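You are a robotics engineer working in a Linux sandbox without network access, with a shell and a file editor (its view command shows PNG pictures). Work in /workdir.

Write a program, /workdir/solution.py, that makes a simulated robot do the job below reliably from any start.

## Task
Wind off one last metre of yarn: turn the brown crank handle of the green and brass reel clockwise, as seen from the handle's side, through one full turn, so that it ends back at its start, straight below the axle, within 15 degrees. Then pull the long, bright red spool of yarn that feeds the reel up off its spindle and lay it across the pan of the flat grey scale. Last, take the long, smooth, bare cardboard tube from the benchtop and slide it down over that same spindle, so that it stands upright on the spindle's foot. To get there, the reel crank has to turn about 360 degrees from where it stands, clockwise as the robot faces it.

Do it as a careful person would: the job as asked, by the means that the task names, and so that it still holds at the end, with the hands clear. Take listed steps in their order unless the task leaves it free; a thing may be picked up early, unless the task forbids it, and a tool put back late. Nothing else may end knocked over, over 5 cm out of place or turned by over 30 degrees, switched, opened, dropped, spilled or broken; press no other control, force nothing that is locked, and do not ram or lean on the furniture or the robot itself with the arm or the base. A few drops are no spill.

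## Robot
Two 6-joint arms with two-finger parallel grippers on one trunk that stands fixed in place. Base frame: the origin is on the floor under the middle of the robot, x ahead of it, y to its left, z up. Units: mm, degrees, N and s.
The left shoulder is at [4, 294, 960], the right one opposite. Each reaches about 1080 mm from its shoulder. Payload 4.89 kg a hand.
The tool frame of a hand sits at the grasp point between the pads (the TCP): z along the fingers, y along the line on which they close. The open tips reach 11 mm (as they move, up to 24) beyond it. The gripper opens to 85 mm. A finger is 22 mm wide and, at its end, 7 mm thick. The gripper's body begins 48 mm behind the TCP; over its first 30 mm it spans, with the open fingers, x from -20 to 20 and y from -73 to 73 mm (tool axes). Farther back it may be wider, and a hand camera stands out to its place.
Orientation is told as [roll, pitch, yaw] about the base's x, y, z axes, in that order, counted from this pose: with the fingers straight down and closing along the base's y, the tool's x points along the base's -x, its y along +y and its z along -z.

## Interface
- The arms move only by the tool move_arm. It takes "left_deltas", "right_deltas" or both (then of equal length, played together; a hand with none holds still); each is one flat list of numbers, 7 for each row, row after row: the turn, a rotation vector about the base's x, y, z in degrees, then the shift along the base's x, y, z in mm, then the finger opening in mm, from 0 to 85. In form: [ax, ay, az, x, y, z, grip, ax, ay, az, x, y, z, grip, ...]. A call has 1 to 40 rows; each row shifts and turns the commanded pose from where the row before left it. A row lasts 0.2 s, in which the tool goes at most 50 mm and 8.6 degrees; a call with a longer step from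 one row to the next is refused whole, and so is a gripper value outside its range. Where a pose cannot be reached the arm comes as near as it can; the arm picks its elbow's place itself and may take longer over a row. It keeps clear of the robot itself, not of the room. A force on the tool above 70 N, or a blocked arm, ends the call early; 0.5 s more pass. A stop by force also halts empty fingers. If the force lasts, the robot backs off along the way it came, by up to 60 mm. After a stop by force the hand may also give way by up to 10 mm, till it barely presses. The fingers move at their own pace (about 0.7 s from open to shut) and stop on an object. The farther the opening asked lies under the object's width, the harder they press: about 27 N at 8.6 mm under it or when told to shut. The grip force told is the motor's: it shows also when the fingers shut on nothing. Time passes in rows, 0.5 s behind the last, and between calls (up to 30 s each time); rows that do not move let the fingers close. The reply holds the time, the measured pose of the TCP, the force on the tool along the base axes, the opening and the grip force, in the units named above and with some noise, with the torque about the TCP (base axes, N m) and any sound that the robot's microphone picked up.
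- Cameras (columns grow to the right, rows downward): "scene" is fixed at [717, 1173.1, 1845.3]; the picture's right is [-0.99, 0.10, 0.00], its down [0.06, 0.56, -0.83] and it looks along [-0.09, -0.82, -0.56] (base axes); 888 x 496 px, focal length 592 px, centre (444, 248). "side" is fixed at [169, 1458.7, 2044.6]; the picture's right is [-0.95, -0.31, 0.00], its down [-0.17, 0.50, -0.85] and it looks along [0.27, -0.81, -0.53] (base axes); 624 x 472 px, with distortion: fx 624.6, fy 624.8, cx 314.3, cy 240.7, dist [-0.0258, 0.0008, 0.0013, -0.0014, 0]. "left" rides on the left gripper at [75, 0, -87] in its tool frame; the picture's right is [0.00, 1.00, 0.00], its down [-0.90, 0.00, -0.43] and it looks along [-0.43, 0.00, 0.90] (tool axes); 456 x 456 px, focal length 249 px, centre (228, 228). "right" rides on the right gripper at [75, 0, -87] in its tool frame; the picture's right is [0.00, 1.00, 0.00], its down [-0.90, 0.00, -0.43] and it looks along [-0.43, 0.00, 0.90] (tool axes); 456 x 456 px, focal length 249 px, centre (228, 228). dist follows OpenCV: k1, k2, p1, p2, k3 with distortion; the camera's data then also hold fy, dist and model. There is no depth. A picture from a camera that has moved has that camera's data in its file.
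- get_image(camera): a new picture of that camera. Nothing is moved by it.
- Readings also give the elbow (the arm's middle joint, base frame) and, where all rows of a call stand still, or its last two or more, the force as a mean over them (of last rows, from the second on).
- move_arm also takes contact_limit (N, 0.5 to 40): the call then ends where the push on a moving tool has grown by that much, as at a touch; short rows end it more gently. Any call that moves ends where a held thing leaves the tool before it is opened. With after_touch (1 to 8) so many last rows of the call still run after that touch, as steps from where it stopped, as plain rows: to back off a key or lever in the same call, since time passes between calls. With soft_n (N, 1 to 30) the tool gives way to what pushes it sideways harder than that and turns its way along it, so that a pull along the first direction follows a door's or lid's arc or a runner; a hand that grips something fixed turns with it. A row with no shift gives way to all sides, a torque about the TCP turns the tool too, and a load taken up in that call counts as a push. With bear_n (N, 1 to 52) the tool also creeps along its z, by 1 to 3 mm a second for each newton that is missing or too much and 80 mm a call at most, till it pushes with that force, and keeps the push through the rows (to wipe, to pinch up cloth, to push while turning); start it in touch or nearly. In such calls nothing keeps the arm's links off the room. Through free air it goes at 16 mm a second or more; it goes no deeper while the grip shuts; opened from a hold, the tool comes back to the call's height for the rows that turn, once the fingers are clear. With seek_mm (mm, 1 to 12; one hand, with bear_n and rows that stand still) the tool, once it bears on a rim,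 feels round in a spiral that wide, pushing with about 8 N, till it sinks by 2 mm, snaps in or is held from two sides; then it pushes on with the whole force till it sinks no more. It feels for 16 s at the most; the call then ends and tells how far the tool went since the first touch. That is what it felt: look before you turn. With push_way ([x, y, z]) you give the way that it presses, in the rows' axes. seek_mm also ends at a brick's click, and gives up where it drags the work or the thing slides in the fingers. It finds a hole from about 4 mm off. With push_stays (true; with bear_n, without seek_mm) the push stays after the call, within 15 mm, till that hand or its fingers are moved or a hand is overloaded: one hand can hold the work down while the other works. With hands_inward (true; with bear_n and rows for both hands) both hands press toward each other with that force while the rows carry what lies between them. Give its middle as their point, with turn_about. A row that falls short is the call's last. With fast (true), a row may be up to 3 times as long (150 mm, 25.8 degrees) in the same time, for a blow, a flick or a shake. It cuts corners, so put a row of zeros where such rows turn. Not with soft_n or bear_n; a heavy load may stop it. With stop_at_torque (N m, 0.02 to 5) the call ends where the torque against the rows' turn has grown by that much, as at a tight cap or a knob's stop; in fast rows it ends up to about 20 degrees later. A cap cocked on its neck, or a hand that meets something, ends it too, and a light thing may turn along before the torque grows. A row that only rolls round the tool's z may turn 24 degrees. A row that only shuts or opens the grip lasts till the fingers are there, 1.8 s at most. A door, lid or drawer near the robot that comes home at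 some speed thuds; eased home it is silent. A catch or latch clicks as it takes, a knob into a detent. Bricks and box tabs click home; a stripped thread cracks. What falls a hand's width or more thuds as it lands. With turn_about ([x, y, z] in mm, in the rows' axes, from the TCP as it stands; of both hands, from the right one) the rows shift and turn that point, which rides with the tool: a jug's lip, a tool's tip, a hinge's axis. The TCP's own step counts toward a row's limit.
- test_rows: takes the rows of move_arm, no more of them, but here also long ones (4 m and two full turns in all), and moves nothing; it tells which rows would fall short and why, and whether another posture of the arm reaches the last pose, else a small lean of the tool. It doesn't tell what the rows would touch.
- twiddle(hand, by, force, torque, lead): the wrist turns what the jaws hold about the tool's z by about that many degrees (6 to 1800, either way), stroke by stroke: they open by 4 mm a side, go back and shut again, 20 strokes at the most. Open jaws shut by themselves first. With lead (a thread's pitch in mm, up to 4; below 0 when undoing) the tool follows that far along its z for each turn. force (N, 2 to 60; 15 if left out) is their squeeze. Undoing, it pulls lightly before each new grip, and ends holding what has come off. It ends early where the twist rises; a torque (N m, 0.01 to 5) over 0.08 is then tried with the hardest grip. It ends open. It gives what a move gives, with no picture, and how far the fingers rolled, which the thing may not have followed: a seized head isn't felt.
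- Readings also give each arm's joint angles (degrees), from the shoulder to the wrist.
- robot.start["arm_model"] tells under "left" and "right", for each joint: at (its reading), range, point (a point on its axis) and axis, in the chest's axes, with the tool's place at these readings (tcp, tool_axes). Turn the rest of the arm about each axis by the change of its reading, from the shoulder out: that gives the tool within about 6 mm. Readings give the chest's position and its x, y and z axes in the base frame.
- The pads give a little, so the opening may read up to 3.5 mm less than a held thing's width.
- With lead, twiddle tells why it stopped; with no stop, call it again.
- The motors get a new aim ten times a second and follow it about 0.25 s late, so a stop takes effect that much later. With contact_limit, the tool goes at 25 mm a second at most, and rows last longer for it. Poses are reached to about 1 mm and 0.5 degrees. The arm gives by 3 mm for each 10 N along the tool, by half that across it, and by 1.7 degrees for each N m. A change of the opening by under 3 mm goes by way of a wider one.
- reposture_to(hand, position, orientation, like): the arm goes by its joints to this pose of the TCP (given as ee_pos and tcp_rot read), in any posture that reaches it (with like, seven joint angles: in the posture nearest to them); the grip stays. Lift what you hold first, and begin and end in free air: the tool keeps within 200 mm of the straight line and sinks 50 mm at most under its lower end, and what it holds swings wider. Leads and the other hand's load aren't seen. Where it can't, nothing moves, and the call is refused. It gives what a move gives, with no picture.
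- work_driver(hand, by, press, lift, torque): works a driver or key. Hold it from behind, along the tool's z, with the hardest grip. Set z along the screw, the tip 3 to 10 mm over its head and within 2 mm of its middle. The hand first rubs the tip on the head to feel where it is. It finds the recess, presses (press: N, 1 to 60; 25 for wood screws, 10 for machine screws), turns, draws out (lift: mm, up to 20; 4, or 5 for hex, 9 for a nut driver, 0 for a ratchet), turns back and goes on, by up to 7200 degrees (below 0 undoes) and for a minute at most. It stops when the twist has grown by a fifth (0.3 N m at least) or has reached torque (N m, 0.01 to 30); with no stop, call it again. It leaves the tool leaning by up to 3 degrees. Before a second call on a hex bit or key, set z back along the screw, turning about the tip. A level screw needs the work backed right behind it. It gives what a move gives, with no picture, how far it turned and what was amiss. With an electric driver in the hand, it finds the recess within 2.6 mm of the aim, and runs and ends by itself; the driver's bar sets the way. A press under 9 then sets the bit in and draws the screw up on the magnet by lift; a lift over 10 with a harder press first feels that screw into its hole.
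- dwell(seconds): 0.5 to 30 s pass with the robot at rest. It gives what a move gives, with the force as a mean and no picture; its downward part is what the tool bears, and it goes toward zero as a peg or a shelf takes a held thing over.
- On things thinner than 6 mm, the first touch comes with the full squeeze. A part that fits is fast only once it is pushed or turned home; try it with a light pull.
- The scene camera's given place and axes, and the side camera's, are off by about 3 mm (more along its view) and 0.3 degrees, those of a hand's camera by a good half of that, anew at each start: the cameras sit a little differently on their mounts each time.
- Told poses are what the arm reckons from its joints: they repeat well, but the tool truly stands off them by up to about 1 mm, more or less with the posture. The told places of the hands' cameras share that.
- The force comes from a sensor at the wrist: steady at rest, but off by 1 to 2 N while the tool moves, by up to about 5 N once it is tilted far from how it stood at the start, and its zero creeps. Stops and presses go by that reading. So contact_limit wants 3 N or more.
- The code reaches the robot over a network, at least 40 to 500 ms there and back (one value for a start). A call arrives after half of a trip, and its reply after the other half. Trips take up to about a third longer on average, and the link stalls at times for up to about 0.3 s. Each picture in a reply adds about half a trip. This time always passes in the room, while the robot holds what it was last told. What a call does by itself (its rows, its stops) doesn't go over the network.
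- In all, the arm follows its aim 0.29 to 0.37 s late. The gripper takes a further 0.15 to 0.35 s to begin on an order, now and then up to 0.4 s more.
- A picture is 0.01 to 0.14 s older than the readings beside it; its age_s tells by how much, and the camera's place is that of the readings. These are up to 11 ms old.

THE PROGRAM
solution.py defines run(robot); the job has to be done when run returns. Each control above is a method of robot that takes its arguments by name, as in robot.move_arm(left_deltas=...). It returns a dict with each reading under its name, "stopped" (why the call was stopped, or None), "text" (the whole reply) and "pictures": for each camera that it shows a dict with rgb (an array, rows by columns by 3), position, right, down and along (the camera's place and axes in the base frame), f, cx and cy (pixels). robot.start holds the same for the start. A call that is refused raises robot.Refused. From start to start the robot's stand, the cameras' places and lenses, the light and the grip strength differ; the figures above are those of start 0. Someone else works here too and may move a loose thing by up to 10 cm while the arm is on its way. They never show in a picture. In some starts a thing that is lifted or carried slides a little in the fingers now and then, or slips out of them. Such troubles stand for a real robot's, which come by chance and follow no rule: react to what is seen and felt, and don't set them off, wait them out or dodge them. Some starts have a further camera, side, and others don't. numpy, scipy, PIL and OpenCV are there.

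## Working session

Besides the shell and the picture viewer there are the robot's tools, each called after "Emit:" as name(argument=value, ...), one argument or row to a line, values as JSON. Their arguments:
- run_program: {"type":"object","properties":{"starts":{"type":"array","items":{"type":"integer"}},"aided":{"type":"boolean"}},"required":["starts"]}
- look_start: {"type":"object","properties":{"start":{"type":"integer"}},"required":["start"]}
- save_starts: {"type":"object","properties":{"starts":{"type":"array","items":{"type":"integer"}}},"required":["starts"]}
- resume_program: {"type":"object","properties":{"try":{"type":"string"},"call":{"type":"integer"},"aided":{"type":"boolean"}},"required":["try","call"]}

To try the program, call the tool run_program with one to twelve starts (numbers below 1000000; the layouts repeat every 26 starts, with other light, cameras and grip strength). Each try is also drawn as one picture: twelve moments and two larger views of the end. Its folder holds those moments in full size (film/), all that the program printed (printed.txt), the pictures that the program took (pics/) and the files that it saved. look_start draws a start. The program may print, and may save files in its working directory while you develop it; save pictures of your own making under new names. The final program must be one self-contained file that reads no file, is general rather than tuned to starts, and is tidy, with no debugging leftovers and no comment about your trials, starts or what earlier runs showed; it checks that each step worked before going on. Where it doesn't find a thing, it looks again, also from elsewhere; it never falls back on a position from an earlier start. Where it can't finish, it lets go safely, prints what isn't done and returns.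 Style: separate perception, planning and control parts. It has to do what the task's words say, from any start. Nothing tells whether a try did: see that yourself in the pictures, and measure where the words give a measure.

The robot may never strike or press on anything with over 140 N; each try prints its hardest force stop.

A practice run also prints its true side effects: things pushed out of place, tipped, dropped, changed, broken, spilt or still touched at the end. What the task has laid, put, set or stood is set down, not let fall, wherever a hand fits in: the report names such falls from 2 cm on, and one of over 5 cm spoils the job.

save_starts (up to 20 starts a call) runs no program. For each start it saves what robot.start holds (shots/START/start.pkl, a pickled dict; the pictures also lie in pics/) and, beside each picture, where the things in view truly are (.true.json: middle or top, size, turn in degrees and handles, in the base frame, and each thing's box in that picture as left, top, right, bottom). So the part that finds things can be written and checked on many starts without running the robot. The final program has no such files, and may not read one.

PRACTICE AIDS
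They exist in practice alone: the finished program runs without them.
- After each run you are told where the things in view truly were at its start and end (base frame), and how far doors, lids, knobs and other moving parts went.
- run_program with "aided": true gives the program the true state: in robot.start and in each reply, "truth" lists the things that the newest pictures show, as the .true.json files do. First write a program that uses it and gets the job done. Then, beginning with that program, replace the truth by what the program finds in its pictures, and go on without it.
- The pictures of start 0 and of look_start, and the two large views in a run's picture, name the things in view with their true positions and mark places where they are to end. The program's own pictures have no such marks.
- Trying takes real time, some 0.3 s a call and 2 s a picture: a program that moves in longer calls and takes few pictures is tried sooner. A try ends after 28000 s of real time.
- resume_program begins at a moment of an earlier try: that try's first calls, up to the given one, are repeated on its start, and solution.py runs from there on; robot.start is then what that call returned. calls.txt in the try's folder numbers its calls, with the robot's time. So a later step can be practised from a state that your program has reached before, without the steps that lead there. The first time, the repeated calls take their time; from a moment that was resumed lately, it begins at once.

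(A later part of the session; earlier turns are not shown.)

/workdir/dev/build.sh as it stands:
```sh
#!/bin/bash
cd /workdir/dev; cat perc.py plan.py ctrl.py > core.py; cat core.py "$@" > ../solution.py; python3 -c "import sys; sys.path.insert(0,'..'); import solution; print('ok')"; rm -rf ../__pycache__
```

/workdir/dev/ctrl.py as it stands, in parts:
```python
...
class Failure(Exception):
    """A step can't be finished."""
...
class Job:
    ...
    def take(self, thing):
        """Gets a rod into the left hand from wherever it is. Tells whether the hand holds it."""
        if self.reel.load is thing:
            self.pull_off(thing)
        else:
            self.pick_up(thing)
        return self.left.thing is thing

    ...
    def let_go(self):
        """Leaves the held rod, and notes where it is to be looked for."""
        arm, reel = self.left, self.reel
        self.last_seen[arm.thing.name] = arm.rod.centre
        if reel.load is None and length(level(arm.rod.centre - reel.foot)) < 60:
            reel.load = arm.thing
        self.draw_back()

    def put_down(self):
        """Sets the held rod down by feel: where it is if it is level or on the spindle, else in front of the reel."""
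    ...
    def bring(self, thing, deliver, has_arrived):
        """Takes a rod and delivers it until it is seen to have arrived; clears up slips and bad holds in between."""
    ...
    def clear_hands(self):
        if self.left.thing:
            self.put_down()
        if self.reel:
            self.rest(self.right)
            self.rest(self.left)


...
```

```bash
cd /workdir/dev && cat plan.py
```

```text
# ----------------------------------------------------------------------------------------------
# Planning
# ----------------------------------------------------------------------------------------------

# How a rod looks, and how it is gripped: the opening on the way to it, the gaps that show a hold, and the two
# openings with which it is drawn off the spindle. A hard grip would pinch the soft spool onto the spindle.
Thing = namedtuple("Thing", "name lying raised radius opening gaps pulls soft to_stand")
SPOOL = Thing("spool", YARN, YARN, SPOOL_RADIUS, 70.0, (21.0, 48.0), (35.0, 29.0), soft=True, to_stand=False)
TUBE = Thing("tube", LIT_CARD, SHADED_CARD, 13.75, 44.0, (20.0, 32.0), (0.0, 0.0), soft=False, to_stand=True)

# Which way along a lying rod the hand leans, by how much, and how far ahead of the fingers the rod's middle is.
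Grasp = namedtuple("Grasp", "way lean along")

OPEN = 85.0
SHUT_GAP = 28.0
LEAN = 30.0
STANDING_HEADINGS = (-30, -45, -15, -60)
THREADING_NUDGES = 4.0 * np.array([[0, 0, 0], [0, 0, 0], AHEAD, -AHEAD, LEFT, -LEFT])
SURVEYS = [{"left": Pose(np.array([x, y + 185.0, z]), tool_axes(0, pitch, yaw)),
            "right": Pose(np.array([x, y - 185.0, z]), tool_axes(0, pitch, yaw))}
           for x, y, z, pitch, yaw in ((380, -15, 1330, -35, 0),
                                       (330, 120, 1380, -40, -15),
                                       (330, -150, 1380, -40, 15))]
REST = {"left": Pose(np.array([400.0, 320.0, 1300.0]), tool_axes(0, -20, 0)),
        "right": Pose(np.array([400.0, -450.0, 1320.0]), tool_axes(0, -30, 20))}

CAMERA_IN_HAND = np.array([75.0, 0.0, -87.0])
CLEAR_SIGHT_IN_HAND = unit(np.array([-0.14, 0.0, 1.0]))
HAND_BALLS = np.array([[0, 30, 0, 18], [0, -30, 0, 18], [0, 48, -55, 26], [0, -48, -55, 26], [0, 0, -100, 45],
                       [75, 0, -87, 30], [0, 0, -170, 48], [0, 0, -245, 75]], float)  # place and radius
WRIST_BEHIND, WRIST_OFFSET, WRIST_RADIUS = 242.0, 100.0, 60.0
CLUTTER_HEIGHT = 55.0


def shifted(pose, shift):
    return Pose(pose.point + shift, pose.axes)


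def backed(pose, distance):
    """The pose drawn back along the fingers."""
    return shifted(pose, -distance * pose.axes[:, 2])


def heading_of(pose):
    return bearing(np.cross(pose.axes[:, 1], UP))


def step_between(start, goal):
    """The turn, as a rotation vector, and the shift that lead from one pose to another."""
    return Rotation.from_matrix(goal.axes @ start.axes.T).as_rotvec(degrees=True), goal.point - start.point


def alike(a, b, shift, degrees):
    twist, offset = step_between(a, b)
    return length(offset) < shift and length(twist) < degrees


def in_hand(rod, hand):
    return Rod((rod.centre - hand.point) @ hand.axes, rod.axis @ hand.axes)


def in_room(hold, hand):
    return Rod(hand.point + hand.axes @ hold.centre, hand.axes @ hold.axis)


def lower_end(rod):
    return rod.centre - ROD_HALF * rod.axis * np.sign(rod.axis[2])


def corrected(rod, sighting):
    """The rod moved onto the line of a second sighting of it, or None if that shows it elsewhere or not at all."""
    if sighting is None:
        return None
    axis = sighting.axis * np.sign(sighting.axis @ rod.axis)
    along = (sighting.centre - rod.centre) @ axis
    centre = sighting.centre - along * axis
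    unmoved = abs(along) < 30 and length(centre - rod.centre) < 15 and angle_between(axis, rod.axis) < 8
    return Rod(centre, axis) if unmoved else None


def fingertip_depth(gap, lean):
    """How far the lowest corner of a finger is under the TCP."""
    return finger_reach(gap) * np.cos(np.radians(lean)) + 11.0 * np.sin(np.radians(lean))


def slanted_hold(depth, lean=LEAN, along=12.0):
    """A rod in the tool frame. The fingers meet it at a slant, so that one grip serves lying and standing."""
    axis = turn(LEFT, -lean) @ -AHEAD
    return Rod(along * axis + depth * np.cross(LEFT, axis), axis)


def hand_for(rod, hold, heading=None):
    """The pose that brings a held rod onto this line, the hand above it. An upright line needs a heading."""
    closing = direction((bearing(rod.axis) if heading is None else heading) + 90)
    axis = -hold.axis * np.sign(hold.axis[0])
    axes = Rotation.align_vectors([rod.axis, closing], [axis, LEFT], weights=[100, 1])[0].as_matrix()
    return Pose(rod.centre - axes @ hold.centre, axes)


def viewpoints(target):
    """Poses from which a hand camera sees a place past the fingers, the nearest first."""
    for pitch, yaw, distance in ((-10, 0, 340), (-25, -35, 420), (-25, 0, 560), (-30, 35, 520), (-45, -20, 680)):
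        axes = tool_axes(0, pitch, yaw)
        yield Pose(target - axes @ (distance * CLEAR_SIGHT_IN_HAND + CAMERA_IN_HAND), axes)


def lying_grasps(thing, rod):
    """The ways to grip a lying rod, the best first."""
    def cost(grasp):
        wrong_end = thing.to_stand and grasp.way < 0
        return (100 * wrong_end + angle_between(grasp.way * rod.axis, direction(-70)) / 10
                + LEAN - grasp.lean + abs(grasp.along - 12) / 3)

    return sorted(map(Grasp._make, product((1, -1), (LEAN, 12.0), (12, 45, -35, -70, -100))), key=cost)


def grasp_hold(thing, grasp):
    """The hold in which the shut fingertips just clear what the rod lies on."""
    return slanted_hold(fingertip_depth(SHUT_GAP, grasp.lean) + 1.0 - thing.radius, grasp.lean, grasp.along)


def grasp_pose(thing, rod, grasp):
    return hand_for(Rod(rod.centre, grasp.way * rod.axis), grasp_hold(thing, grasp))


def laying_poses(pan, hold):
    """Poses that lay a held spool over the pan; first along a diagonal of the scale, where least of it juts out."""
    axes = [direction(bearing(pan.axis) + degrees) for degrees in (-43, 43, -137, 137, -90, 0, 90, 180)]
    axes[:4] = sorted(axes[:4], key=lambda axis: angle_between(axis, direction(-65)))
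    return [hand_for(Rod(pan.centre + SPOOL_RADIUS * UP, axis), hold) for axis in axes]


def high_over(pose):
    """An easy pose well above a low one, with the fingers straight down."""
    return Pose(pose.point + [-60.0, 0.0, 170.0], tool_axes(0, 0, heading_of(pose)))


def lies_on_pan(spool, pan):
    offset = (spool.centre - pan.centre) @ turn(UP, bearing(pan.axis))
    return np.all(np.abs(offset[:2]) < PAN_HALF - 30) and abs(offset[2] - SPOOL_RADIUS) < 14


class Reel:
    """The reel, told by the top of its spindle's foot, the heading of its axle and the thing on the spindle."""

    def __init__(self, foot, heading, load):
        self.foot, self.heading, self.load = foot, heading, load

    @property
    def axes(self):
        return turn(UP, self.heading)

    @property
    def axle(self):
        return direction(self.heading)

    @property
    def bench(self):
        return self.foot[2] - FOOT_HEIGHT

    def place(self, offset):
        return self.foot + self.axes @ offset

    def pose(self, point, offset, pitch, yaw):
        return Pose(point + self.axes @ offset, tool_axes(0, pitch, self.heading + yaw))

    def on_spindle(self):
        return Rod(self.foot + ROD_HALF * UP, UP)

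    def standing_poses(self, hold, room=5.0):
        """Poses in which a held rod stands on the spindle's foot, with this much room under the wrist."""
        poses = [hand_for(self.on_spindle(), hold, self.heading + heading) for heading in STANDING_HEADINGS]
        return [pose for pose in poses if self.room_under_wrist(pose) > room]

    def free_grasps(self, thing, rod):
        """Grasps of a lying rod that keep off the reel and, if it is to stand, leave room for that."""
        return [grasp for grasp in lying_grasps(thing, rod) if self.room_left(grasp_pose(thing, rod, grasp)) > 5
                and (not thing.to_stand or self.standing_poses(grasp_hold(thing, grasp), 30.0))]

    def over_foot(self, rod):
        """How high a rod's lower end is over the spindle's foot."""
        return lower_end(rod)[2] - self.foot[2]

    def is_threaded(self, rod):
        """Whether the spindle reaches into a rod."""
        centred = length(level(lower_end(rod) - self.foot)) < 15 and abs(rod.axis[2]) > 0.95
        return centred and self.over_foot(rod) < SPINDLE_HEIGHT - 10

    def is_seated(self, rod):
        return self.is_threaded(rod) and self.over_foot(rod) < 9

    def pose_over_bench(self, hold):
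        """A pose that holds a rod level over the bench in front of the reel."""
        return hand_for(Rod(self.place([-265.0, -110.0, 100.0]), direction(self.heading - 90)), hold)

    def off_board(self, point):
        """The level offset of a place from the nearest place on the reel's board."""
        local = ((point - self.foot) @ self.axes)[:2]
        return self.axes[:, :2] @ (local - np.clip(local, *BOARD))

    def ground_under(self, point):
        return self.bench + (0.0 if length(self.off_board(point)) > 1e-6 else BOARD_HEIGHT)

    def handle_at(self, lowest, angle):
        """Where the handle is once it has gone clockwise by this angle from its lowest place."""
        return lowest + CRANK_RADIUS * (UP - turn(self.axle, angle) @ UP)

    def crank_angle(self, lowest, handle, about):
        _, left, up = (handle - lowest - CRANK_RADIUS * UP) @ self.axes
        return about + (np.degrees(np.arctan2(left, -up)) - about + 180) % 360 - 180

    def crank_strokes(self, lowest, angle):
        """Arcs from this angle to a full turn, each with its last angle. The hand rolls along with the handle."""
        count = int(np.ceil(abs(360 - angle) / 92))
        sweep = (360 - angle) / count
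        parts = np.linspace(0, sweep, 2 + int(abs(sweep) / 6.2))
        for start in angle + sweep * np.arange(count):
            yield [Pose(self.handle_at(lowest, start + part), turn(self.axle, part - sweep / 2)
                        @ tool_axes(0, -50, self.heading)) for part in parts], start + sweep

    def handle_viewpoints(self, handle):
        """Pairs of poses from which the right hand sees the handle."""
        pairs = [(([-70, 0, 120], -30, 0), ([-70, 90, 70], -30, -40)),
                 (([-130, 30, 130], -35, -10), ([-90, -90, 80], -30, 35))]
        return [[self.pose(handle, *view) for view in pair] for pair in pairs]

    def watch_poses(self):
        """Poses from which the right hand sees the spindle, the scale and what the left hand holds."""
        views = [([-270, -250, 372], -40, 40), ([-290, -210, 290], -48, 35), ([-350, -300, 420], -42, 45)]
        return [self.pose(self.foot, *view) for view in views]

    def room_under_wrist(self, hand):
        """How far the wrist, which hangs below a level hand, stays above small things on the bench."""
        fingers = hand.axes[:, 2]
        wrist = hand.point - WRIST_BEHIND * fingers + WRIST_OFFSET * unit(np.cross(LEFT, fingers))
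        return wrist[2] - WRIST_RADIUS - self.bench - CLUTTER_HEIGHT

    def room_left(self, hand, hold=None):
        """How far the hand, and a rod in it, stay from the reel."""
        balls = HAND_BALLS
        if hold is not None:
            spine = hold.centre + np.linspace(10 - ROD_HALF, ROD_HALF - 10, 14)[:, None] * hold.axis
            balls = np.vstack([balls, np.c_[spine, np.full(len(spine), 15.0)]])
        points = (hand.point + balls[:, :3] @ hand.axes.T - self.foot) @ self.axes
        width, height = (self.load.radius, 2 * ROD_HALF) if self.load else (9.0, SPINDLE_HEIGHT)
        boxes = np.concatenate([REEL_BOXES, [[[-width, -width, 0], [width, width, height]]]])[:, :, None]
        return (length(points - np.clip(points, boxes[:, 0], boxes[:, 1])) - balls[:, 3]).min()

    def is_clear(self, poses, hold=None):
        """Whether a way keeps off the reel; it may begin close by if it comes no closer."""
        least = min(8.0, self.room_left(poses[0], hold) - 2.0)
        for start, goal in zip(poses, poses[1:]):
            twist, shift = step_between(start, goal)
            for share in np.linspace(0, 1, 2 + int(length(shift) / 15 + length(twist) / 5)):
                if self.room_left(Pose(start.point + share * shift, turn(twist, share) @ start.axes), hold) < least:
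                    return False
        return True

    def ways(self, start, goal, hold=None):
        """The ways from pose to pose that keep off the reel: straight, or by a place higher up and more in front."""
        def aside(pose, height, front):
            beyond = max(0.0, (pose.point - self.foot) @ self.axle + front)
            return shifted(pose, max(0.0, self.bench + height - pose.point[2]) * UP - beyond * self.axle)

        options, heading = [[goal]], (heading_of(start) + heading_of(goal)) / 2
        for height, front in ((260, 0), (320, 150), (320, 340), (460, 340)):
            first, last = aside(start, height, front), aside(goal, height, front)
            halfway = Pose((first.point + last.point) / 2, tool_axes(0, -15, heading))
            options += [[last, goal], [halfway, goal], [aside(start, height, -np.inf), first, halfway, last, goal]]
        return (way for way in options if self.is_clear([start] + way, hold))
```

```bash
cd /workdir/dev && cat ctrl.py; cat footer.py; cat f.sh; cat scen.py
```

```text
# ----------------------------------------------------------------------------------------------
# Control
# ----------------------------------------------------------------------------------------------


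class Failure(Exception):
    """A step can't be finished."""


class Slipped(Exception):
    """The held thing has left the fingers."""


class BadHold(Exception):
    """The held thing can't be made out in the hand, or sits too badly in it to go on."""


class Arm:
    """One arm, with the pose that it was last told and the thing that it holds."""

    def __init__(self, robot, side):
        self.robot, self.side, self.reading = robot, side, robot.start
        self.aim, self.opening = self.pose, OPEN
        self.thing = self.hold = self.wood = None

    @property
    def pose(self):
        return Pose(np.array(self.reading[self.side + "_ee_pos"], float),
                    tool_axes(*self.reading[self.side + "_tcp_rot"]))

    @property
    def gap(self):
        return float(self.reading[self.side + "_finger_gap"])

    @property
    def rod(self):
        return in_room(self.hold, self.pose)

    def look(self):
        picture = self.robot.get_image(camera=self.side)["pictures"][self.side]
        view = View(picture, self.pose, self.gap, self.wood)
        self.wood = view.wood
        return view

    def rows(self, way, stride, swing):
        rows = []
        for start, goal in zip([self.aim] + way, way):
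            twist, shift = step_between(start, goal)
            count = int(np.ceil(max(1.0, length(shift) / stride, length(twist) / swing)))
            rows += [np.r_[twist / count, shift / count, self.opening]] * count
        return rows

    def deltas(self, rows):
        return {self.side + "_deltas": np.concatenate(rows).tolist()}

    def reaches(self, way):
        return "fall short" not in self.robot.test_rows(**self.deltas(self.rows(way, 400.0, 90.0)))["text"]

    def push(self, way, opening=None, stride=45.0, **options):
        """Moves along a way, also under load. Tells whether it got through."""
        self.opening = self.opening if opening is None else opening
        rows = self.rows(way, stride, 8.0)
        for first in range(0, len(rows), 40):
            self.reading = self.robot.move_arm(**self.deltas(rows[first:first + 40]), **options)
            if self.reading["stopped"]:
                break
        through = not self.reading["stopped"] and alike(self.pose, way[-1], 25.0, 6.0)
        self.aim = way[-1] if through else self.pose
        if self.thing and self.gap < max(self.thing.gaps[0], self.opening + 1.0):
            raise Slipped
        return through

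    def glide(self, way, opening=None, **options):
        """Moves along a way in free air. Tells whether it arrived."""
        arrived = self.push(way, opening, **options) and alike(self.pose, way[-1], 6.0, 2.5)
        self.aim = self.pose
        return arrived

    def touch_down(self, goal, beyond, limit):
        """Sinks to a pose and gently on until something bears. Tells how far above the pose that was."""
        near = shifted(goal, 12 * UP)
        if self.pose.point[2] < near.point[2] or self.push([near], stride=8.0, contact_limit=limit + 3):
            self.push([shifted(goal, -beyond * UP)], stride=2.2, contact_limit=limit)
        return self.pose.point[2] - goal.point[2]

    def grip(self, thing, rod, opening=0.0):
        """Shuts the fingers on a rod. Tells whether they hold it."""
        self.push([self.aim], opening)
        if max(thing.gaps[0], opening + 1.0) < self.gap < thing.gaps[1]:
            self.thing, self.hold = thing, in_hand(rod, self.pose)
        return self.thing is not None

    def release(self, opening):
        self.thing = self.hold = None
        self.push([self.aim], opening)


class Job:
    """The steps of the job. Each looks before it acts and checks what came of it."""

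    def __init__(self, robot):
        self.left, self.right = Arm(robot, "left"), Arm(robot, "right")
        self.reel = self.pan = None
        self.last_seen = {}

    # Getting about and looking

    def travel(self, arm, goal, opening=None, then=()):
        """Takes a clear way to a pose, if the poses that are to follow are in reach too. Tells whether it arrived."""
        if alike(arm.pose, goal, 1.5, 0.7) and opening in (None, arm.opening):
            return not then or arm.reaches(list(then))
        for way in self.reel.ways(arm.aim, goal, arm.hold):
            if arm.reaches(way + list(then)):
                return arm.glide(way, opening)
        return False

    def rest(self, arm):
        return self.travel(arm, REST[arm.side], OPEN)

    def views_of_watcher(self):
        """Views of the right hand's camera from one place after another."""
        return (self.right.look() for pose in self.reel.watch_poses() if self.travel(self.right, pose, OPEN))

    def search(self, name, find, near):
        """Looks for a thing from several sides near a place, and then all along the bench."""
        self.rest(self.right)
        poses = [] if near is None else list(viewpoints(near))
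        for left in (350, 50, 600, -250):
            poses += list(viewpoints(np.array([self.reel.foot[0] - 120, left, self.reel.bench])))[2::2]
        for pose in poses:
            found = self.travel(self.left, pose) and find(self.left.look())
            if found:
                return found
        raise Failure(f"the {name} was not found")

    def search_lying(self, thing):
        reel, near = self.reel, self.last_seen.get(thing.name)

        def find(view):
            rod = find_lying([view], thing.lying, reel.bench + thing.radius + BOARD_HEIGHT / 3)
            return rod and not_below(view, rod, reel.ground_under(rod.centre) + thing.radius)

        found = self.search(thing.name, find, None if near is None else level(near) + reel.bench * UP)
        self.last_seen[thing.name] = found.centre
        return found

    def pan_in(self, view, spool=None):
        """Finds the pan in a view, with the spool in the hand or at the given place."""
        if self.left.thing is SPOOL:
            view = without_spool(view, self.left.rod, self.held_shape())
        elif spool:
            view = without_spool(view, spool)
        return find_pan([view], self.reel.bench + SCALE_HEIGHT, self.pan)

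    def search_pan(self):
        return self.search("scale", self.pan_in, self.pan and self.pan.centre)

    def held_shape(self):
        arm = self.left
        return arm.thing.raised.squashed(arm.pose.axes[:, 1], arm.gap) if arm.thing.soft else arm.thing.raised

    def measure_hold(self):
        """Sees with both cameras how the rod sits in the left hand now, and gives their views."""
        arm = self.left
        for watched in self.views_of_watcher():
            views = [arm.look(), watched]
            rod = find_held(views, self.held_shape(), arm.pose, arm.rod)
            if rod:
                arm.hold = in_hand(rod, arm.pose)
                return views
        raise BadHold

    def see_on_spindle(self, thing):
        """Looks with both hands for a rod that stands on the spindle. The left hand ends up facing it."""
        poses = [backed(pose, 110) for pose in self.reel.standing_poses(slanted_hold(3.0))]
        places = around(self.reel.on_spindle().centre, 20)
        for watched in self.views_of_watcher():
            if any(self.travel(self.left, pose, OPEN) for pose in poses):
                rod = find_among([self.left.look(), watched], thing.raised, places, UP, [0.02 * AHEAD, 0.02 * LEFT])
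                if rod:
                    return rod
        return None

    def survey(self):
        for poses in SURVEYS:
            views = [arm.look() for arm in (self.left, self.right) if arm.glide([poses[arm.side]])]
            spool = len(views) == 2 and find_standing_spool(views)
            heading = find_reel_heading(views, lower_end(spool)) if spool else None
            if heading is not None:
                self.reel = Reel(lower_end(spool), heading, SPOOL)
                self.pan = self.pan_in(views[0])
                tube = find_lying(views, TUBE.lying, self.reel.bench + TUBE.radius)
                self.last_seen[TUBE.name] = tube and tube.centre
                return
        raise Failure("the reel with its spool was not found")

    # The crank

    def see_handle(self, about, places):
        for poses in self.reel.handle_viewpoints(about):
            views = [self.right.look() for pose in poses if self.travel(self.right, pose, OPEN)]
            handle = len(views) == 2 and find_among(views, HANDLE, places, self.reel.axle)
            if handle:
                return handle.centre
        raise Failure("the crank's handle was not found")

    def crank(self, lowest, angle):
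        """Works the crank on toward a full turn, stroke by stroke. Tells the angle up to which that went well."""
        arm = self.right
        for number, (arc, end) in enumerate(self.reel.crank_strokes(lowest, angle)):
            if number == 0:
                if not self.travel(arm, backed(arc[0], 80), 45.0, then=arc):
                    raise Failure("the crank's handle is out of reach")
                ready = arm.push(arc[:1], stride=10.0, contact_limit=12)
            else:
                ready = arm.push(arc[:1])
            turned = ready and arm.push(arc[:1], 16.0) and arm.gap > 18.5 and arm.push(arc[1:]) and arm.gap > 18.5
            arm.release(40.0)
            if not turned:
                break
            angle = end
        arm.glide([backed(arm.aim, 80)])
        return angle

    def turn_crank(self):
        reel = self.reel
        guess = reel.place(HANDLE_FROM_FOOT)
        lowest = self.see_handle(guess, around(guess, 28))
        reel.heading = (bearing(lowest - reel.foot) - bearing(HANDLE_FROM_FOOT) + 180) % 360 - 180
        angle = 0.0
        for _ in range(4):
            angle = self.crank(lowest, angle)
            places = np.array([reel.handle_at(lowest, angle + more) for more in range(-45, 121, 3)])
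            angle = reel.crank_angle(lowest, self.see_handle(reel.handle_at(lowest, angle), places), angle)
            if abs(angle - 360) < 7:
                return
        raise Failure(f"the crank stands at {angle:.0f} degrees")

    # Taking and letting go

    def hover_to_grasp(self, thing, rod, spent):
        """Goes above the best grasp that is free, in reach and not yet spent, and gives it."""
        for grasp in self.reel.free_grasps(thing, rod):
            pose = grasp_pose(thing, rod, grasp)
            if grasp not in spent and self.travel(self.left, shifted(pose, 70 * UP), thing.opening, then=[pose]):
                return grasp
        raise Failure(f"the {thing.name} lies where the hand can't grip it")

    def roll_off_board(self, rod):
        """With a fingertip that has landed on the board's edge, draws a rod that lies against it into the open."""
        across = np.cross(UP, rod.axis)
        away = across * np.sign(across @ self.reel.off_board(rod.centre))
        above = shifted(self.left.aim, 1.5 * UP)
        self.left.push([above, shifted(above, 35 * away)], stride=3.0, contact_limit=10)

    def grip_lying(self, thing, rod, grasp):
        """Feels down to what the rod lies on and grips it there. Tells whether the grasp is worth another try."""
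        arm, pose = self.left, grasp_pose(thing, rod, grasp)
        slack = fingertip_depth(SHUT_GAP, grasp.lean) + 1.0 - fingertip_depth(thing.opening, grasp.lean)
        arm.glide([shifted(pose, 45 * UP)])
        height = arm.touch_down(shifted(pose, -slack * UP), 15.0, 4)
        if height < 0.75 * thing.radius:
            arm.push([shifted(arm.aim, slack * UP)])
            if not arm.grip(thing, Rod(rod.centre + height * UP, rod.axis)):
                arm.release(thing.opening)
            return True
        beside_board = 0 < length(self.reel.off_board(rod.centre)) < 45
        if beside_board:
            self.roll_off_board(rod)
        return beside_board

    def pick_up(self, thing):
        """Finds a rod wherever it lies and lifts it. It looks once more from close by just before it grips."""
        arm, before, spent = self.left, None, []
        for _ in range(8):
            rod = self.search_lying(thing)
            grasp = self.hover_to_grasp(thing, rod, spent)
            close = find_lying([arm.look()], thing.lying, rod.centre[2], doubt=0.0)
            confirmed, before = corrected(rod, close) or corrected(rod, before), rod
            if confirmed:
                if not self.grip_lying(thing, confirmed, grasp):
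                    spent.append(grasp)
                arm.glide([shifted(arm.aim, 110 * UP)], stride=25.0)
                if arm.thing:
                    return
        raise Failure(f"the {thing.name} could not be gripped")

    def lift_clear(self, opening):
        """Lifts the held rod straight up until the cameras show its end above the spindle's tip."""
        arm, reel = self.left, self.reel
        for _ in range(3):
            above = shifted(arm.aim, (SPINDLE_HEIGHT + 40 - reel.over_foot(arm.rod)) * UP)
            if arm.push([above], opening, stride=15.0):
                self.measure_hold()
                if reel.over_foot(arm.rod) > SPINDLE_HEIGHT + 20:
                    reel.load = None
                    return
        raise BadHold

    def pull_off(self, thing):
        """Draws a rod up off the spindle, if one is seen there."""
        arm, rod = self.left, self.see_on_spindle(thing)
        if rod is None:
            self.reel.load = None
            return
        rod = Rod(rod.centre, UP)
        pose = hand_for(rod, slanted_hold(3.0), heading_of(arm.pose))
        if (arm.glide([backed(pose, 60)]) and arm.push([pose], stride=10.0, contact_limit=10)
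                and arm.grip(thing, rod, thing.pulls[0])):
            arm.push([shifted(pose, 60 * UP)], stride=8.0)
            self.lift_clear(thing.pulls[1])
            arm.push([arm.aim], 0.0)
        else:
            self.draw_back()

    def take(self, thing):
        """Gets a rod into the left hand from wherever it is. Tells whether the hand holds it."""
        if self.reel.load is thing:
            self.pull_off(thing)
        else:
            self.pick_up(thing)
        return self.left.thing is thing

    def draw_back(self):
        """Opens the left hand and takes it away from whatever is between the fingers."""
        arm = self.left
        arm.release(60.0)
        from_the_side = arm.pose.axes[2, 2] > -0.7
        arm.glide([backed(arm.aim, 110) if from_the_side else shifted(arm.aim, 70 * UP)], stride=25.0)

    def let_go(self):
        """Leaves the held rod, and notes where it is to be looked for."""
        arm, reel = self.left, self.reel
        self.last_seen[arm.thing.name] = arm.rod.centre
        if reel.load is None and length(level(arm.rod.centre - reel.foot)) < 60:
            reel.load = arm.thing
        self.draw_back()

    def put_down(self):
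        """Sets the held rod down by feel: where it is if it is level or on the spindle, else in front of the reel."""
        arm, reel = self.left, self.reel
        threaded = reel.is_threaded(arm.rod)
        with suppress(Slipped):
            if not threaded and abs(arm.rod.axis[2]) > 0.3:
                self.rest(self.right)
                self.travel(arm, reel.pose_over_bench(arm.hold))
            on_bench = shifted(arm.aim, (reel.bench - lower_end(arm.rod)[2]) * UP)
            arm.touch_down(on_bench, 20.0, 15 if threaded else 5)
        self.let_go()

    def bring(self, thing, deliver, has_arrived):
        """Takes a rod and delivers it until it is seen to have arrived; clears up slips and bad holds in between."""
        for _ in range(7):
            try:
                if self.take(thing):
                    deliver()
                    if has_arrived():
                        return
            except Slipped:
                self.let_go()
            except BadHold:
                self.put_down()
        raise Failure(f"the {thing.name} could not be brought to its place")

    # The spool

    def hover_over_pan(self, misses):
        """Goes above the best pose for laying that is in reach and hasn't missed twice; gives it with its number."""
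        arm = self.left
        for number, pose in enumerate(laying_poses(self.pan, arm.hold)):
            hover = shifted(pose, 60 * UP)
            first = hover if alike(arm.pose, hover, 150.0, 30.0) else high_over(pose)
            if misses.count(number) < 2 and self.travel(arm, first, then=[hover, pose]) and self.travel(arm, hover):
                return number, pose
        raise Failure("the scale is out of reach")

    def lay_spool(self):
        """Carries the spool to the scale, looks how both are now, and sets it down."""
        arm, misses = self.left, []
        for _ in range(8):
            _, planned = self.hover_over_pan(misses)
            own, watched = self.measure_hold()
            self.pan = self.pan_in(own) or self.pan_in(watched) or self.search_pan()
            number, pose = self.hover_over_pan(misses)
            if not alike(pose, planned, 25.0, 10.0):
                continue
            if -11 < arm.touch_down(pose, 13.0, 4) < 9:
                self.let_go()
                return
            misses.append(number)
            arm.glide([shifted(arm.aim, 50 * UP)])
        raise Failure("the spool could not be set down on the pan")

    def spool_is_on_pan(self):
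        height = self.reel.bench + SCALE_HEIGHT + SPOOL_RADIUS
        for pose in list(viewpoints(self.pan.centre))[:3]:
            view = self.travel(self.left, pose, OPEN) and self.left.look()
            spool = view and find_lying([view], SPOOL.lying, height)
            pan = spool and self.pan_in(view, spool)
            if pan:
                self.pan, self.last_seen[SPOOL.name] = pan, spool.centre
                return lies_on_pan(spool, pan)
        return False

    def weigh_spool(self):
        self.pan = self.pan or self.search_pan()
        spool = self.see_on_spindle(SPOOL)
        if spool is None:
            raise Failure("the spool was not found on the spindle")
        self.reel.foot = spool.centre - ROD_HALF * UP
        self.bring(SPOOL, self.lay_spool, self.spool_is_on_pan)

    def recheck_spool(self):
        if not self.spool_is_on_pan():
            self.bring(SPOOL, self.lay_spool, self.spool_is_on_pan)

    # The tube

    def hover_over_spindle(self, offset):
        """Brings the held rod upright to this offset from the spindle's tip; gives the pose in which it would stand."""
        for pose in self.reel.standing_poses(self.left.hold):
            if self.travel(self.left, shifted(pose, SPINDLE_HEIGHT * UP + offset), then=[pose]):
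                return pose
        raise BadHold

    def slide_tube_on(self):
        """Lowers the tube over the spindle, and lets go once the cameras show that the hand has set it on the foot."""
        arm = self.left
        for nudge in THREADING_NUDGES:
            self.hover_over_spindle(55 * UP)
            self.measure_hold()
            hold, standing = arm.hold, self.hover_over_spindle(25 * UP + nudge)
            arm.touch_down(shifted(standing, nudge), 15.0, 6)
            self.measure_hold()
            if self.reel.is_seated(arm.rod) and length(arm.hold.centre - hold.centre) < 15:
                self.let_go()
                return
            self.lift_clear(0.0)
        raise Failure("the tube does not go down over the spindle")

    def tube_is_seated(self):
        tube = self.see_on_spindle(TUBE)
        return tube is not None and self.reel.is_seated(tube)

    def mount_tube(self):
        self.bring(TUBE, self.slide_tube_on, self.tube_is_seated)

    # The end

    def clear_hands(self):
        if self.left.thing:
            self.put_down()
        if self.reel:
            self.rest(self.right)
            self.rest(self.left)


def run(robot):
    job = Job(robot)
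    steps = [("find the reel", job.survey),
             ("turn the crank through a full turn", job.turn_crank),
             ("lay the spool across the scale's pan", job.weigh_spool),
             ("stand the tube on the spindle", job.mount_tube),
             ("check that the spool still lies on the pan", job.recheck_spool)]
    for number, (_, step) in enumerate(steps):
        try:
            step()
        except (Failure, robot.Refused) as reason:
            print(f"Stopped, because {reason}. Not done: {'; '.join(name for name, _ in steps[number:])}.")
            break
    job.clear_hands()


# ---- dev logging
import traceback
_LOG=[];_T=[None]
def _r(x):
    if isinstance(x,(Pose,)): return f"P{np.round(x.point).astype(int).tolist()}{np.round(Rotation.from_matrix(x.axes@np.diag([-1.,1,-1])).as_euler('xyz',degrees=True)).astype(int).tolist()}"
    if isinstance(x,Rod): return f"Rod{np.round(x.centre,1).tolist()}{np.round(x.axis,3).tolist()}"
    if isinstance(x,np.ndarray): return str(np.round(x,1).tolist())
    if isinstance(x,(float,np.floating)): return f'{x:.1f}'
    return str(x)[:60]
def _log(*a): _LOG.append(' '.join(_r(x) if not isinstance(x,str) else x for x in a))
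_tr=trusted
def trusted(shape,fits,seen):
    import sys
    p=_tr(shape,fits,seen);_log('   fit',sys._getframe(1).f_code.co_name,p,' '.join(f'{f.quality:.2f}/{f.seen:.2f}' for f in sorted(fits,key=lambda f:-f.score)[:4]));return p
_push=Arm.push
def _p(self,way,opening=None,stride=45.,**o):
    import sys
    f=sys._getframe(1);names=[]
    while f.f_code.co_name not in('run','_run') and len(names)<3: names.append(f.f_code.co_name);f=f.f_back
    try: return _push(self,way,opening,stride,**o)
    finally:
        r=self.reading;s=self.side
        _log(f"{r['clock']:.0f}",s[0],'<'.join(names),len(way),way[-1],'d',self.pose.point-way[-1].point,'F',np.array(r[s+'_ft_force']),'gap',self.gap,(r['stopped'] or '')[:70],*[x[:80] for x in r['text'].split('\n') if 'sound' in x or 'thud' in x])
Arm.push=_p
_reach=Arm.reaches
def _re(self,way):
    ok=_reach(self,way)
    if not ok: _log('   unreachable',self.side,*way)
    return ok
Arm.reaches=_re
class _Proxy:
    def __init__(s,r): s.r=r;s.start=r.start;s.Refused=r.Refused;s.move_arm=r.move_arm;s.test_rows=r.test_rows;s.n=0
    def get_image(s,**k):
        r=s.r.get_image(**k)
        _log('   pic',k['camera'],*[f"{t['name'][-4:]}{t['centre']}y{t['yaw']}t{t.get('tilt')}" for t in r.get('truth',[]) if t['name'] in('threaded madder yarn cop','empty paper tube','yarn scale')]);return r
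_run=run
def run(robot):
    try: _run(_Proxy(robot))
    finally: open('out.txt','w').write('\n'.join(_LOG))
grep -v "pic right" | grep -v "r glide" | sed -E 's/ cale.*//; s/<bring(_tube)?|<slide_tube_on_|<pick_up_|<take//g; s/stopped in row/stop/; s/ F \[[^]]*\]//; s/Rod//' | cut -c1-${1:-135}
SCEN={
 0:[('pre','weigh_spool',1,push_scale(95,0)),('post','hover_over_spindle',2,drop(.5))],
 1:[('pre','lift_clear',1,drop(1.)),('pre','pick_up',2,move_tube(-95,0,-20))],
 2:[('post','measure_hold',2,drop(1.)),('post','hover_over_spindle',1,drop(1.))],
 3:[('post','pan_in',2,stale_pan(-30,-75)),('post','grip_lying',1,drop(1.))],
}
```

```bash
cd /workdir/dev && cp core.py core_v2.py && python3 - <<'E'
s=open('ctrl.py').read()
old=s[s.index("    def bring(self"):s.index("    # The spool\n")]
new='''    def bring(self, thing, deliver, has_arrived):
        """Takes a rod and delivers it until it is seen to have arrived; clears up slips and bad holds in between."""
        for _ in range(7):
            try:
                if not self.take(thing):
                    continue
                deliver()
            except Slipped:
                self.let_go()
                continue
            except BadHold:
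                self.put_down()
            if has_arrived():
                return
        raise Failure(f"the {thing.name} could not be brought to its place")

'''
s=s.replace(old,new)
s=s.replace('''            break
    job.clear_hands()
''','''            break
    with suppress(robot.Refused):
        job.clear_hands()
''')
open('ctrl.py','w').write(s)
E
./build.sh footer.py; python3 - <<'E'
import re,ast,collections
s=open('/workdir/dev/core.py').read()
t=ast.parse(s)
names=set()
for n in ast.walk(t):
    if isinstance(n,(ast.FunctionDef,ast.ClassDef)): names.add(n.name)
for n in t.body:
    if isinstance(n,ast.Assign):
        for x in ast.walk(n.targets[0]):
            if isinstance(x,ast.Name): names.add(x.id)
    if isinstance(n,(ast.Import,ast.ImportFrom)):
        for a in n.names: names.add(a.asname or a.name)
for n in sorted(names):
    c=len(re.findall(r'\b'+n+r'\b',s))
    if c<2: print('unused',n)
E
python3 -m pyflakes core.py 2>&1 | head; awk 'length>120' core.py; wc core.py
```

```text
ok
unused run
python3.13: No module named pyflakes
 1170  6309 53385 core.py
```

Emit:
run_program(
  starts=[7001,18222,29433,51644,63855],
)

```text
start 7001: the program ran to its end; ended at 207 s after 111 calls; force stops 0; side effects: none; picture: runs/017_start7001/film.png
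truly, at the start (base frame, mm): reel crank middle [727.0, -270.0, 1079.0], turned to 0.0 degrees (shut 0.0, open 360.0); threaded madder yarn cop middle [750.0, 60.0, 1018.0], turned -90.0 degrees; yarn scale pan top [708.0, 451.0, 868.0], turned -86.0 degrees; empty paper tube middle [550.0, 10.0, 864.0], turned 90.0 degrees; wrap reel middle [750.0, -155.0, 1045.0], turned -90.0 degrees
truly, at the end (base frame, mm): reel crank middle [727.0, -270.0, 1079.0], turned to 359.1 degrees (shut 0.0, open 360.0); threaded madder yarn cop middle [707.0, 452.0, 893.0], turned -130.0 degrees; yarn scale pan top [708.0, 451.0, 868.0], turned -86.0 degrees; empty paper tube middle [751.0, 60.0, 1018.0], turned -29.0 degrees; wrap reel middle [750.0, -155.0, 1045.0], turned -90.0 degrees; metre pointer middle [622.0, -347.0, 1013.0], turned to 9.0 degrees (shut 0.0, open 360.0)
truly, parts that move: reel crank turns from 0 (shut) to 360 (open) degrees: 0 at the start, -0.3 to 359.1 on the way, 359.1 at the end; metre pointer turns from 0 (shut) to 360 (open) degrees: 0 at the start, 0 to 9 on the way, 9 at the end; left bench drawer slides from 0 (shut) to 330 (open) mm: 0 at the start, 0 to 0 on the way, 0 at the end; stapler arm turns from 0 (shut) to 9 (open) degrees: -0 at the start, -0 to -0 on the way, -0 at the end; lint roller drum turns from 0 (shut) to 360 (open) degrees: -0 at the start, -0 to -0 on the way, -0 at the end; yarn scale tare button slides from 0 (shut) to 2 (open) mm: -0 at the start, -0 to -0 on the way, -0 at the end

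start 18222: the program ran to its end; ended at 155 s after 109 calls; force stops 0; side effects: none; picture: runs/017_start18222/film.png
truly, at the start (base frame, mm): reel crank middle [727.0, -370.0, 1079.0], turned to 0.0 degrees (shut 0.0, open 360.0); threaded madder yarn cop middle [750.0, -40.0, 1018.0], turned -90.0 degrees; yarn scale pan top [708.0, 351.0, 868.0], turned -86.0 degrees; empty paper tube middle [550.0, -90.0, 864.0], turned 90.0 degrees; wrap reel middle [750.0, -255.0, 1045.0], turned -90.0 degrees
truly, at the end (base frame, mm): reel crank middle [727.0, -370.0, 1079.0], turned to 361.1 degrees (shut 0.0, open 360.0); threaded madder yarn cop middle [706.0, 351.0, 894.0], turned -129.0 degrees; yarn scale pan top [708.0, 351.0, 868.0], turned -86.0 degrees; empty paper tube middle [749.0, -40.0, 1018.0], turned -31.0 degrees; wrap reel middle [750.0, -255.0, 1045.0], turned -90.0 degrees; metre pointer middle [622.0, -447.0, 1013.0], turned to 9.0 degrees (shut 0.0, open 360.0)
truly, parts that move: reel crank turns from 0 (shut) to 360 (open) degrees: 0 at the start, 0 to 361.4 on the way, 361.1 at the end; metre pointer turns from 0 (shut) to 360 (open) degrees: 0 at the start, 0 to 9 on the way, 9 at the end; stapler arm turns from 0 (shut) to 9 (open) degrees: -0 at the start, -0 to -0 on the way, -0 at the end; lint roller drum turns from 0 (shut) to 360 (open) degrees: -0 at the start, -0 to -0 on the way, -0 at the end; yarn scale tare button slides from 0 (shut) to 2 (open) mm: -0 at the start, -0 to -0 on the way, -0 at the end; left bench drawer slides from 0 (shut) to 330 (open) mm: 0 at the start, 0 to 0 on the way, 0 at the end

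start 29433: the program ran to its end; ended at 154 s after 109 calls; force stops 0; side effects: none; picture: runs/017_start29433/film.png
truly, at the start (base frame, mm): reel crank middle [677.0, -270.0, 1079.0], turned to 0.0 degrees (shut 0.0, open 360.0); threaded madder yarn cop middle [700.0, 60.0, 1018.0], turned -90.0 degrees; yarn scale pan top [658.0, 451.0, 868.0], turned -86.0 degrees; empty paper tube middle [500.0, 10.0, 864.0], turned 90.0 degrees; wrap reel middle [700.0, -155.0, 1045.0], turned -90.0 degrees
truly, at the end (base frame, mm): reel crank middle [677.0, -270.0, 1079.0], turned to 360.0 degrees (shut 0.0, open 360.0); threaded madder yarn cop middle [653.0, 450.0, 893.0], turned -129.0 degrees; yarn scale pan top [658.0, 451.0, 868.0], turned -86.0 degrees; empty paper tube middle [700.0, 60.0, 1018.0], turned -24.0 degrees; wrap reel middle [700.0, -155.0, 1045.0], turned -90.0 degrees; metre pointer middle [571.0, -347.0, 1013.0], turned to 9.0 degrees (shut 0.0, open 360.0); gorse yarn cop middle [788.0, -430.0, 1502.0], turned -90.0 degrees
truly, parts that move: reel crank turns from 0 (shut) to 360 (open) degrees: 0 at the start, 0 to 360 on the way, 360 at the end; metre pointer turns from 0 (shut) to 360 (open) degrees: 0 at the start, 0 to 9 on the way, 9 at the end; stapler arm turns from 0 (shut) to 9 (open) degrees: -0 at the start, -0 to -0 on the way, -0 at the end; lint roller drum turns from 0 (shut) to 360 (open) degrees: -0 at the start, -0 to -0 on the way, -0 at the end; yarn scale tare button slides from 0 (shut) to 2 (open) mm: -0 at the start, -0 to -0 on the way, -0 at the end; left bench drawer slides from 0 (shut) to 330 (open) mm: 0 at the start, 0 to 0 on the way, 0 at the end

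start 51644: the program ran to its end; ended at 194 s after 109 calls; force stops 0; side effects: none; picture: runs/017_start51644/film.png
truly, at the start (base frame, mm): reel crank middle [777.0, -320.0, 1079.0], turned to 0.0 degrees (shut 0.0, open 360.0); threaded madder yarn cop middle [800.0, 10.0, 1018.0], turned -90.0 degrees; yarn scale pan top [758.0, 401.0, 868.0], turned -86.0 degrees; empty paper tube middle [600.0, -40.0, 864.0], turned 90.0 degrees; wrap reel middle [800.0, -205.0, 1045.0], turned -90.0 degrees
truly, at the end (base frame, mm): reel crank middle [777.0, -320.0, 1079.0], turned to 363.6 degrees (shut 0.0, open 360.0); threaded madder yarn cop middle [751.0, 394.0, 893.0], turned -131.0 degrees; yarn scale pan top [758.0, 401.0, 868.0], turned -86.0 degrees; empty paper tube middle [802.0, 10.0, 1018.0], turned -18.0 degrees; wrap reel middle [800.0, -205.0, 1045.0], turned -90.0 degrees
truly, parts that move: reel crank turns from 0 (shut) to 360 (open) degrees: 0 at the start, 0 to 363.6 on the way, 363.6 at the end; metre pointer turns from 0 (shut) to 360 (open) degrees: 0 at the start, 0 to 9.1 on the way, 9.1 at the end; stapler arm turns from 0 (shut) to 9 (open) degrees: -0 at the start, -0 to -0 on the way, -0 at the end; lint roller drum turns from 0 (shut) to 360 (open) degrees: -0 at the start, -0 to -0 on the way, -0 at the end; yarn scale tare button slides from 0 (shut) to 2 (open) mm: -0 at the start, -0 to -0 on the way, -0 at the end

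start 63855: the program ran to its end; ended at 183 s after 109 calls; force stops 0; side effects: none; picture: runs/017_start63855/film.png
truly, at the start (base frame, mm): reel crank middle [727.0, -370.0, 1079.0], turned to 0.0 degrees (shut 0.0, open 360.0); threaded madder yarn cop middle [750.0, -40.0, 1018.0], turned -90.0 degrees; yarn scale pan top [708.0, 351.0, 868.0], turned -86.0 degrees; empty paper tube middle [550.0, -90.0, 864.0], turned 90.0 degrees; wrap reel middle [750.0, -255.0, 1045.0], turned -90.0 degrees
truly, at the end (base frame, mm): reel crank middle [727.0, -370.0, 1079.0], turned to 362.1 degrees (shut 0.0, open 360.0); threaded madder yarn cop middle [710.0, 350.0, 893.0], turned -130.0 degrees; yarn scale pan top [708.0, 351.0, 868.0], turned -86.0 degrees; empty paper tube middle [751.0, -40.0, 1018.0], turned -32.0 degrees; wrap reel middle [750.0, -255.0, 1045.0], turned -90.0 degrees; metre pointer middle [622.0, -447.0, 1013.0], turned to 9.1 degrees (shut 0.0, open 360.0)
truly, parts that move: reel crank turns from 0 (shut) to 360 (open) degrees: 0 at the start, 0 to 362.1 on the way, 362.1 at the end; metre pointer turns from 0 (shut) to 360 (open) degrees: 0 at the start, 0 to 9.1 on the way, 9.1 at the end; stapler arm turns from 0 (shut) to 9 (open) degrees: -0 at the start, -0 to -0 on the way, -0 at the end; lint roller drum turns from 0 (shut) to 360 (open) degrees: -0 at the start, -0 to -0 on the way, -0 at the end; yarn scale tare button slides from 0 (shut) to 2 (open) mm: -0 at the start, -0 to -0 on the way, -0 at the end
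```

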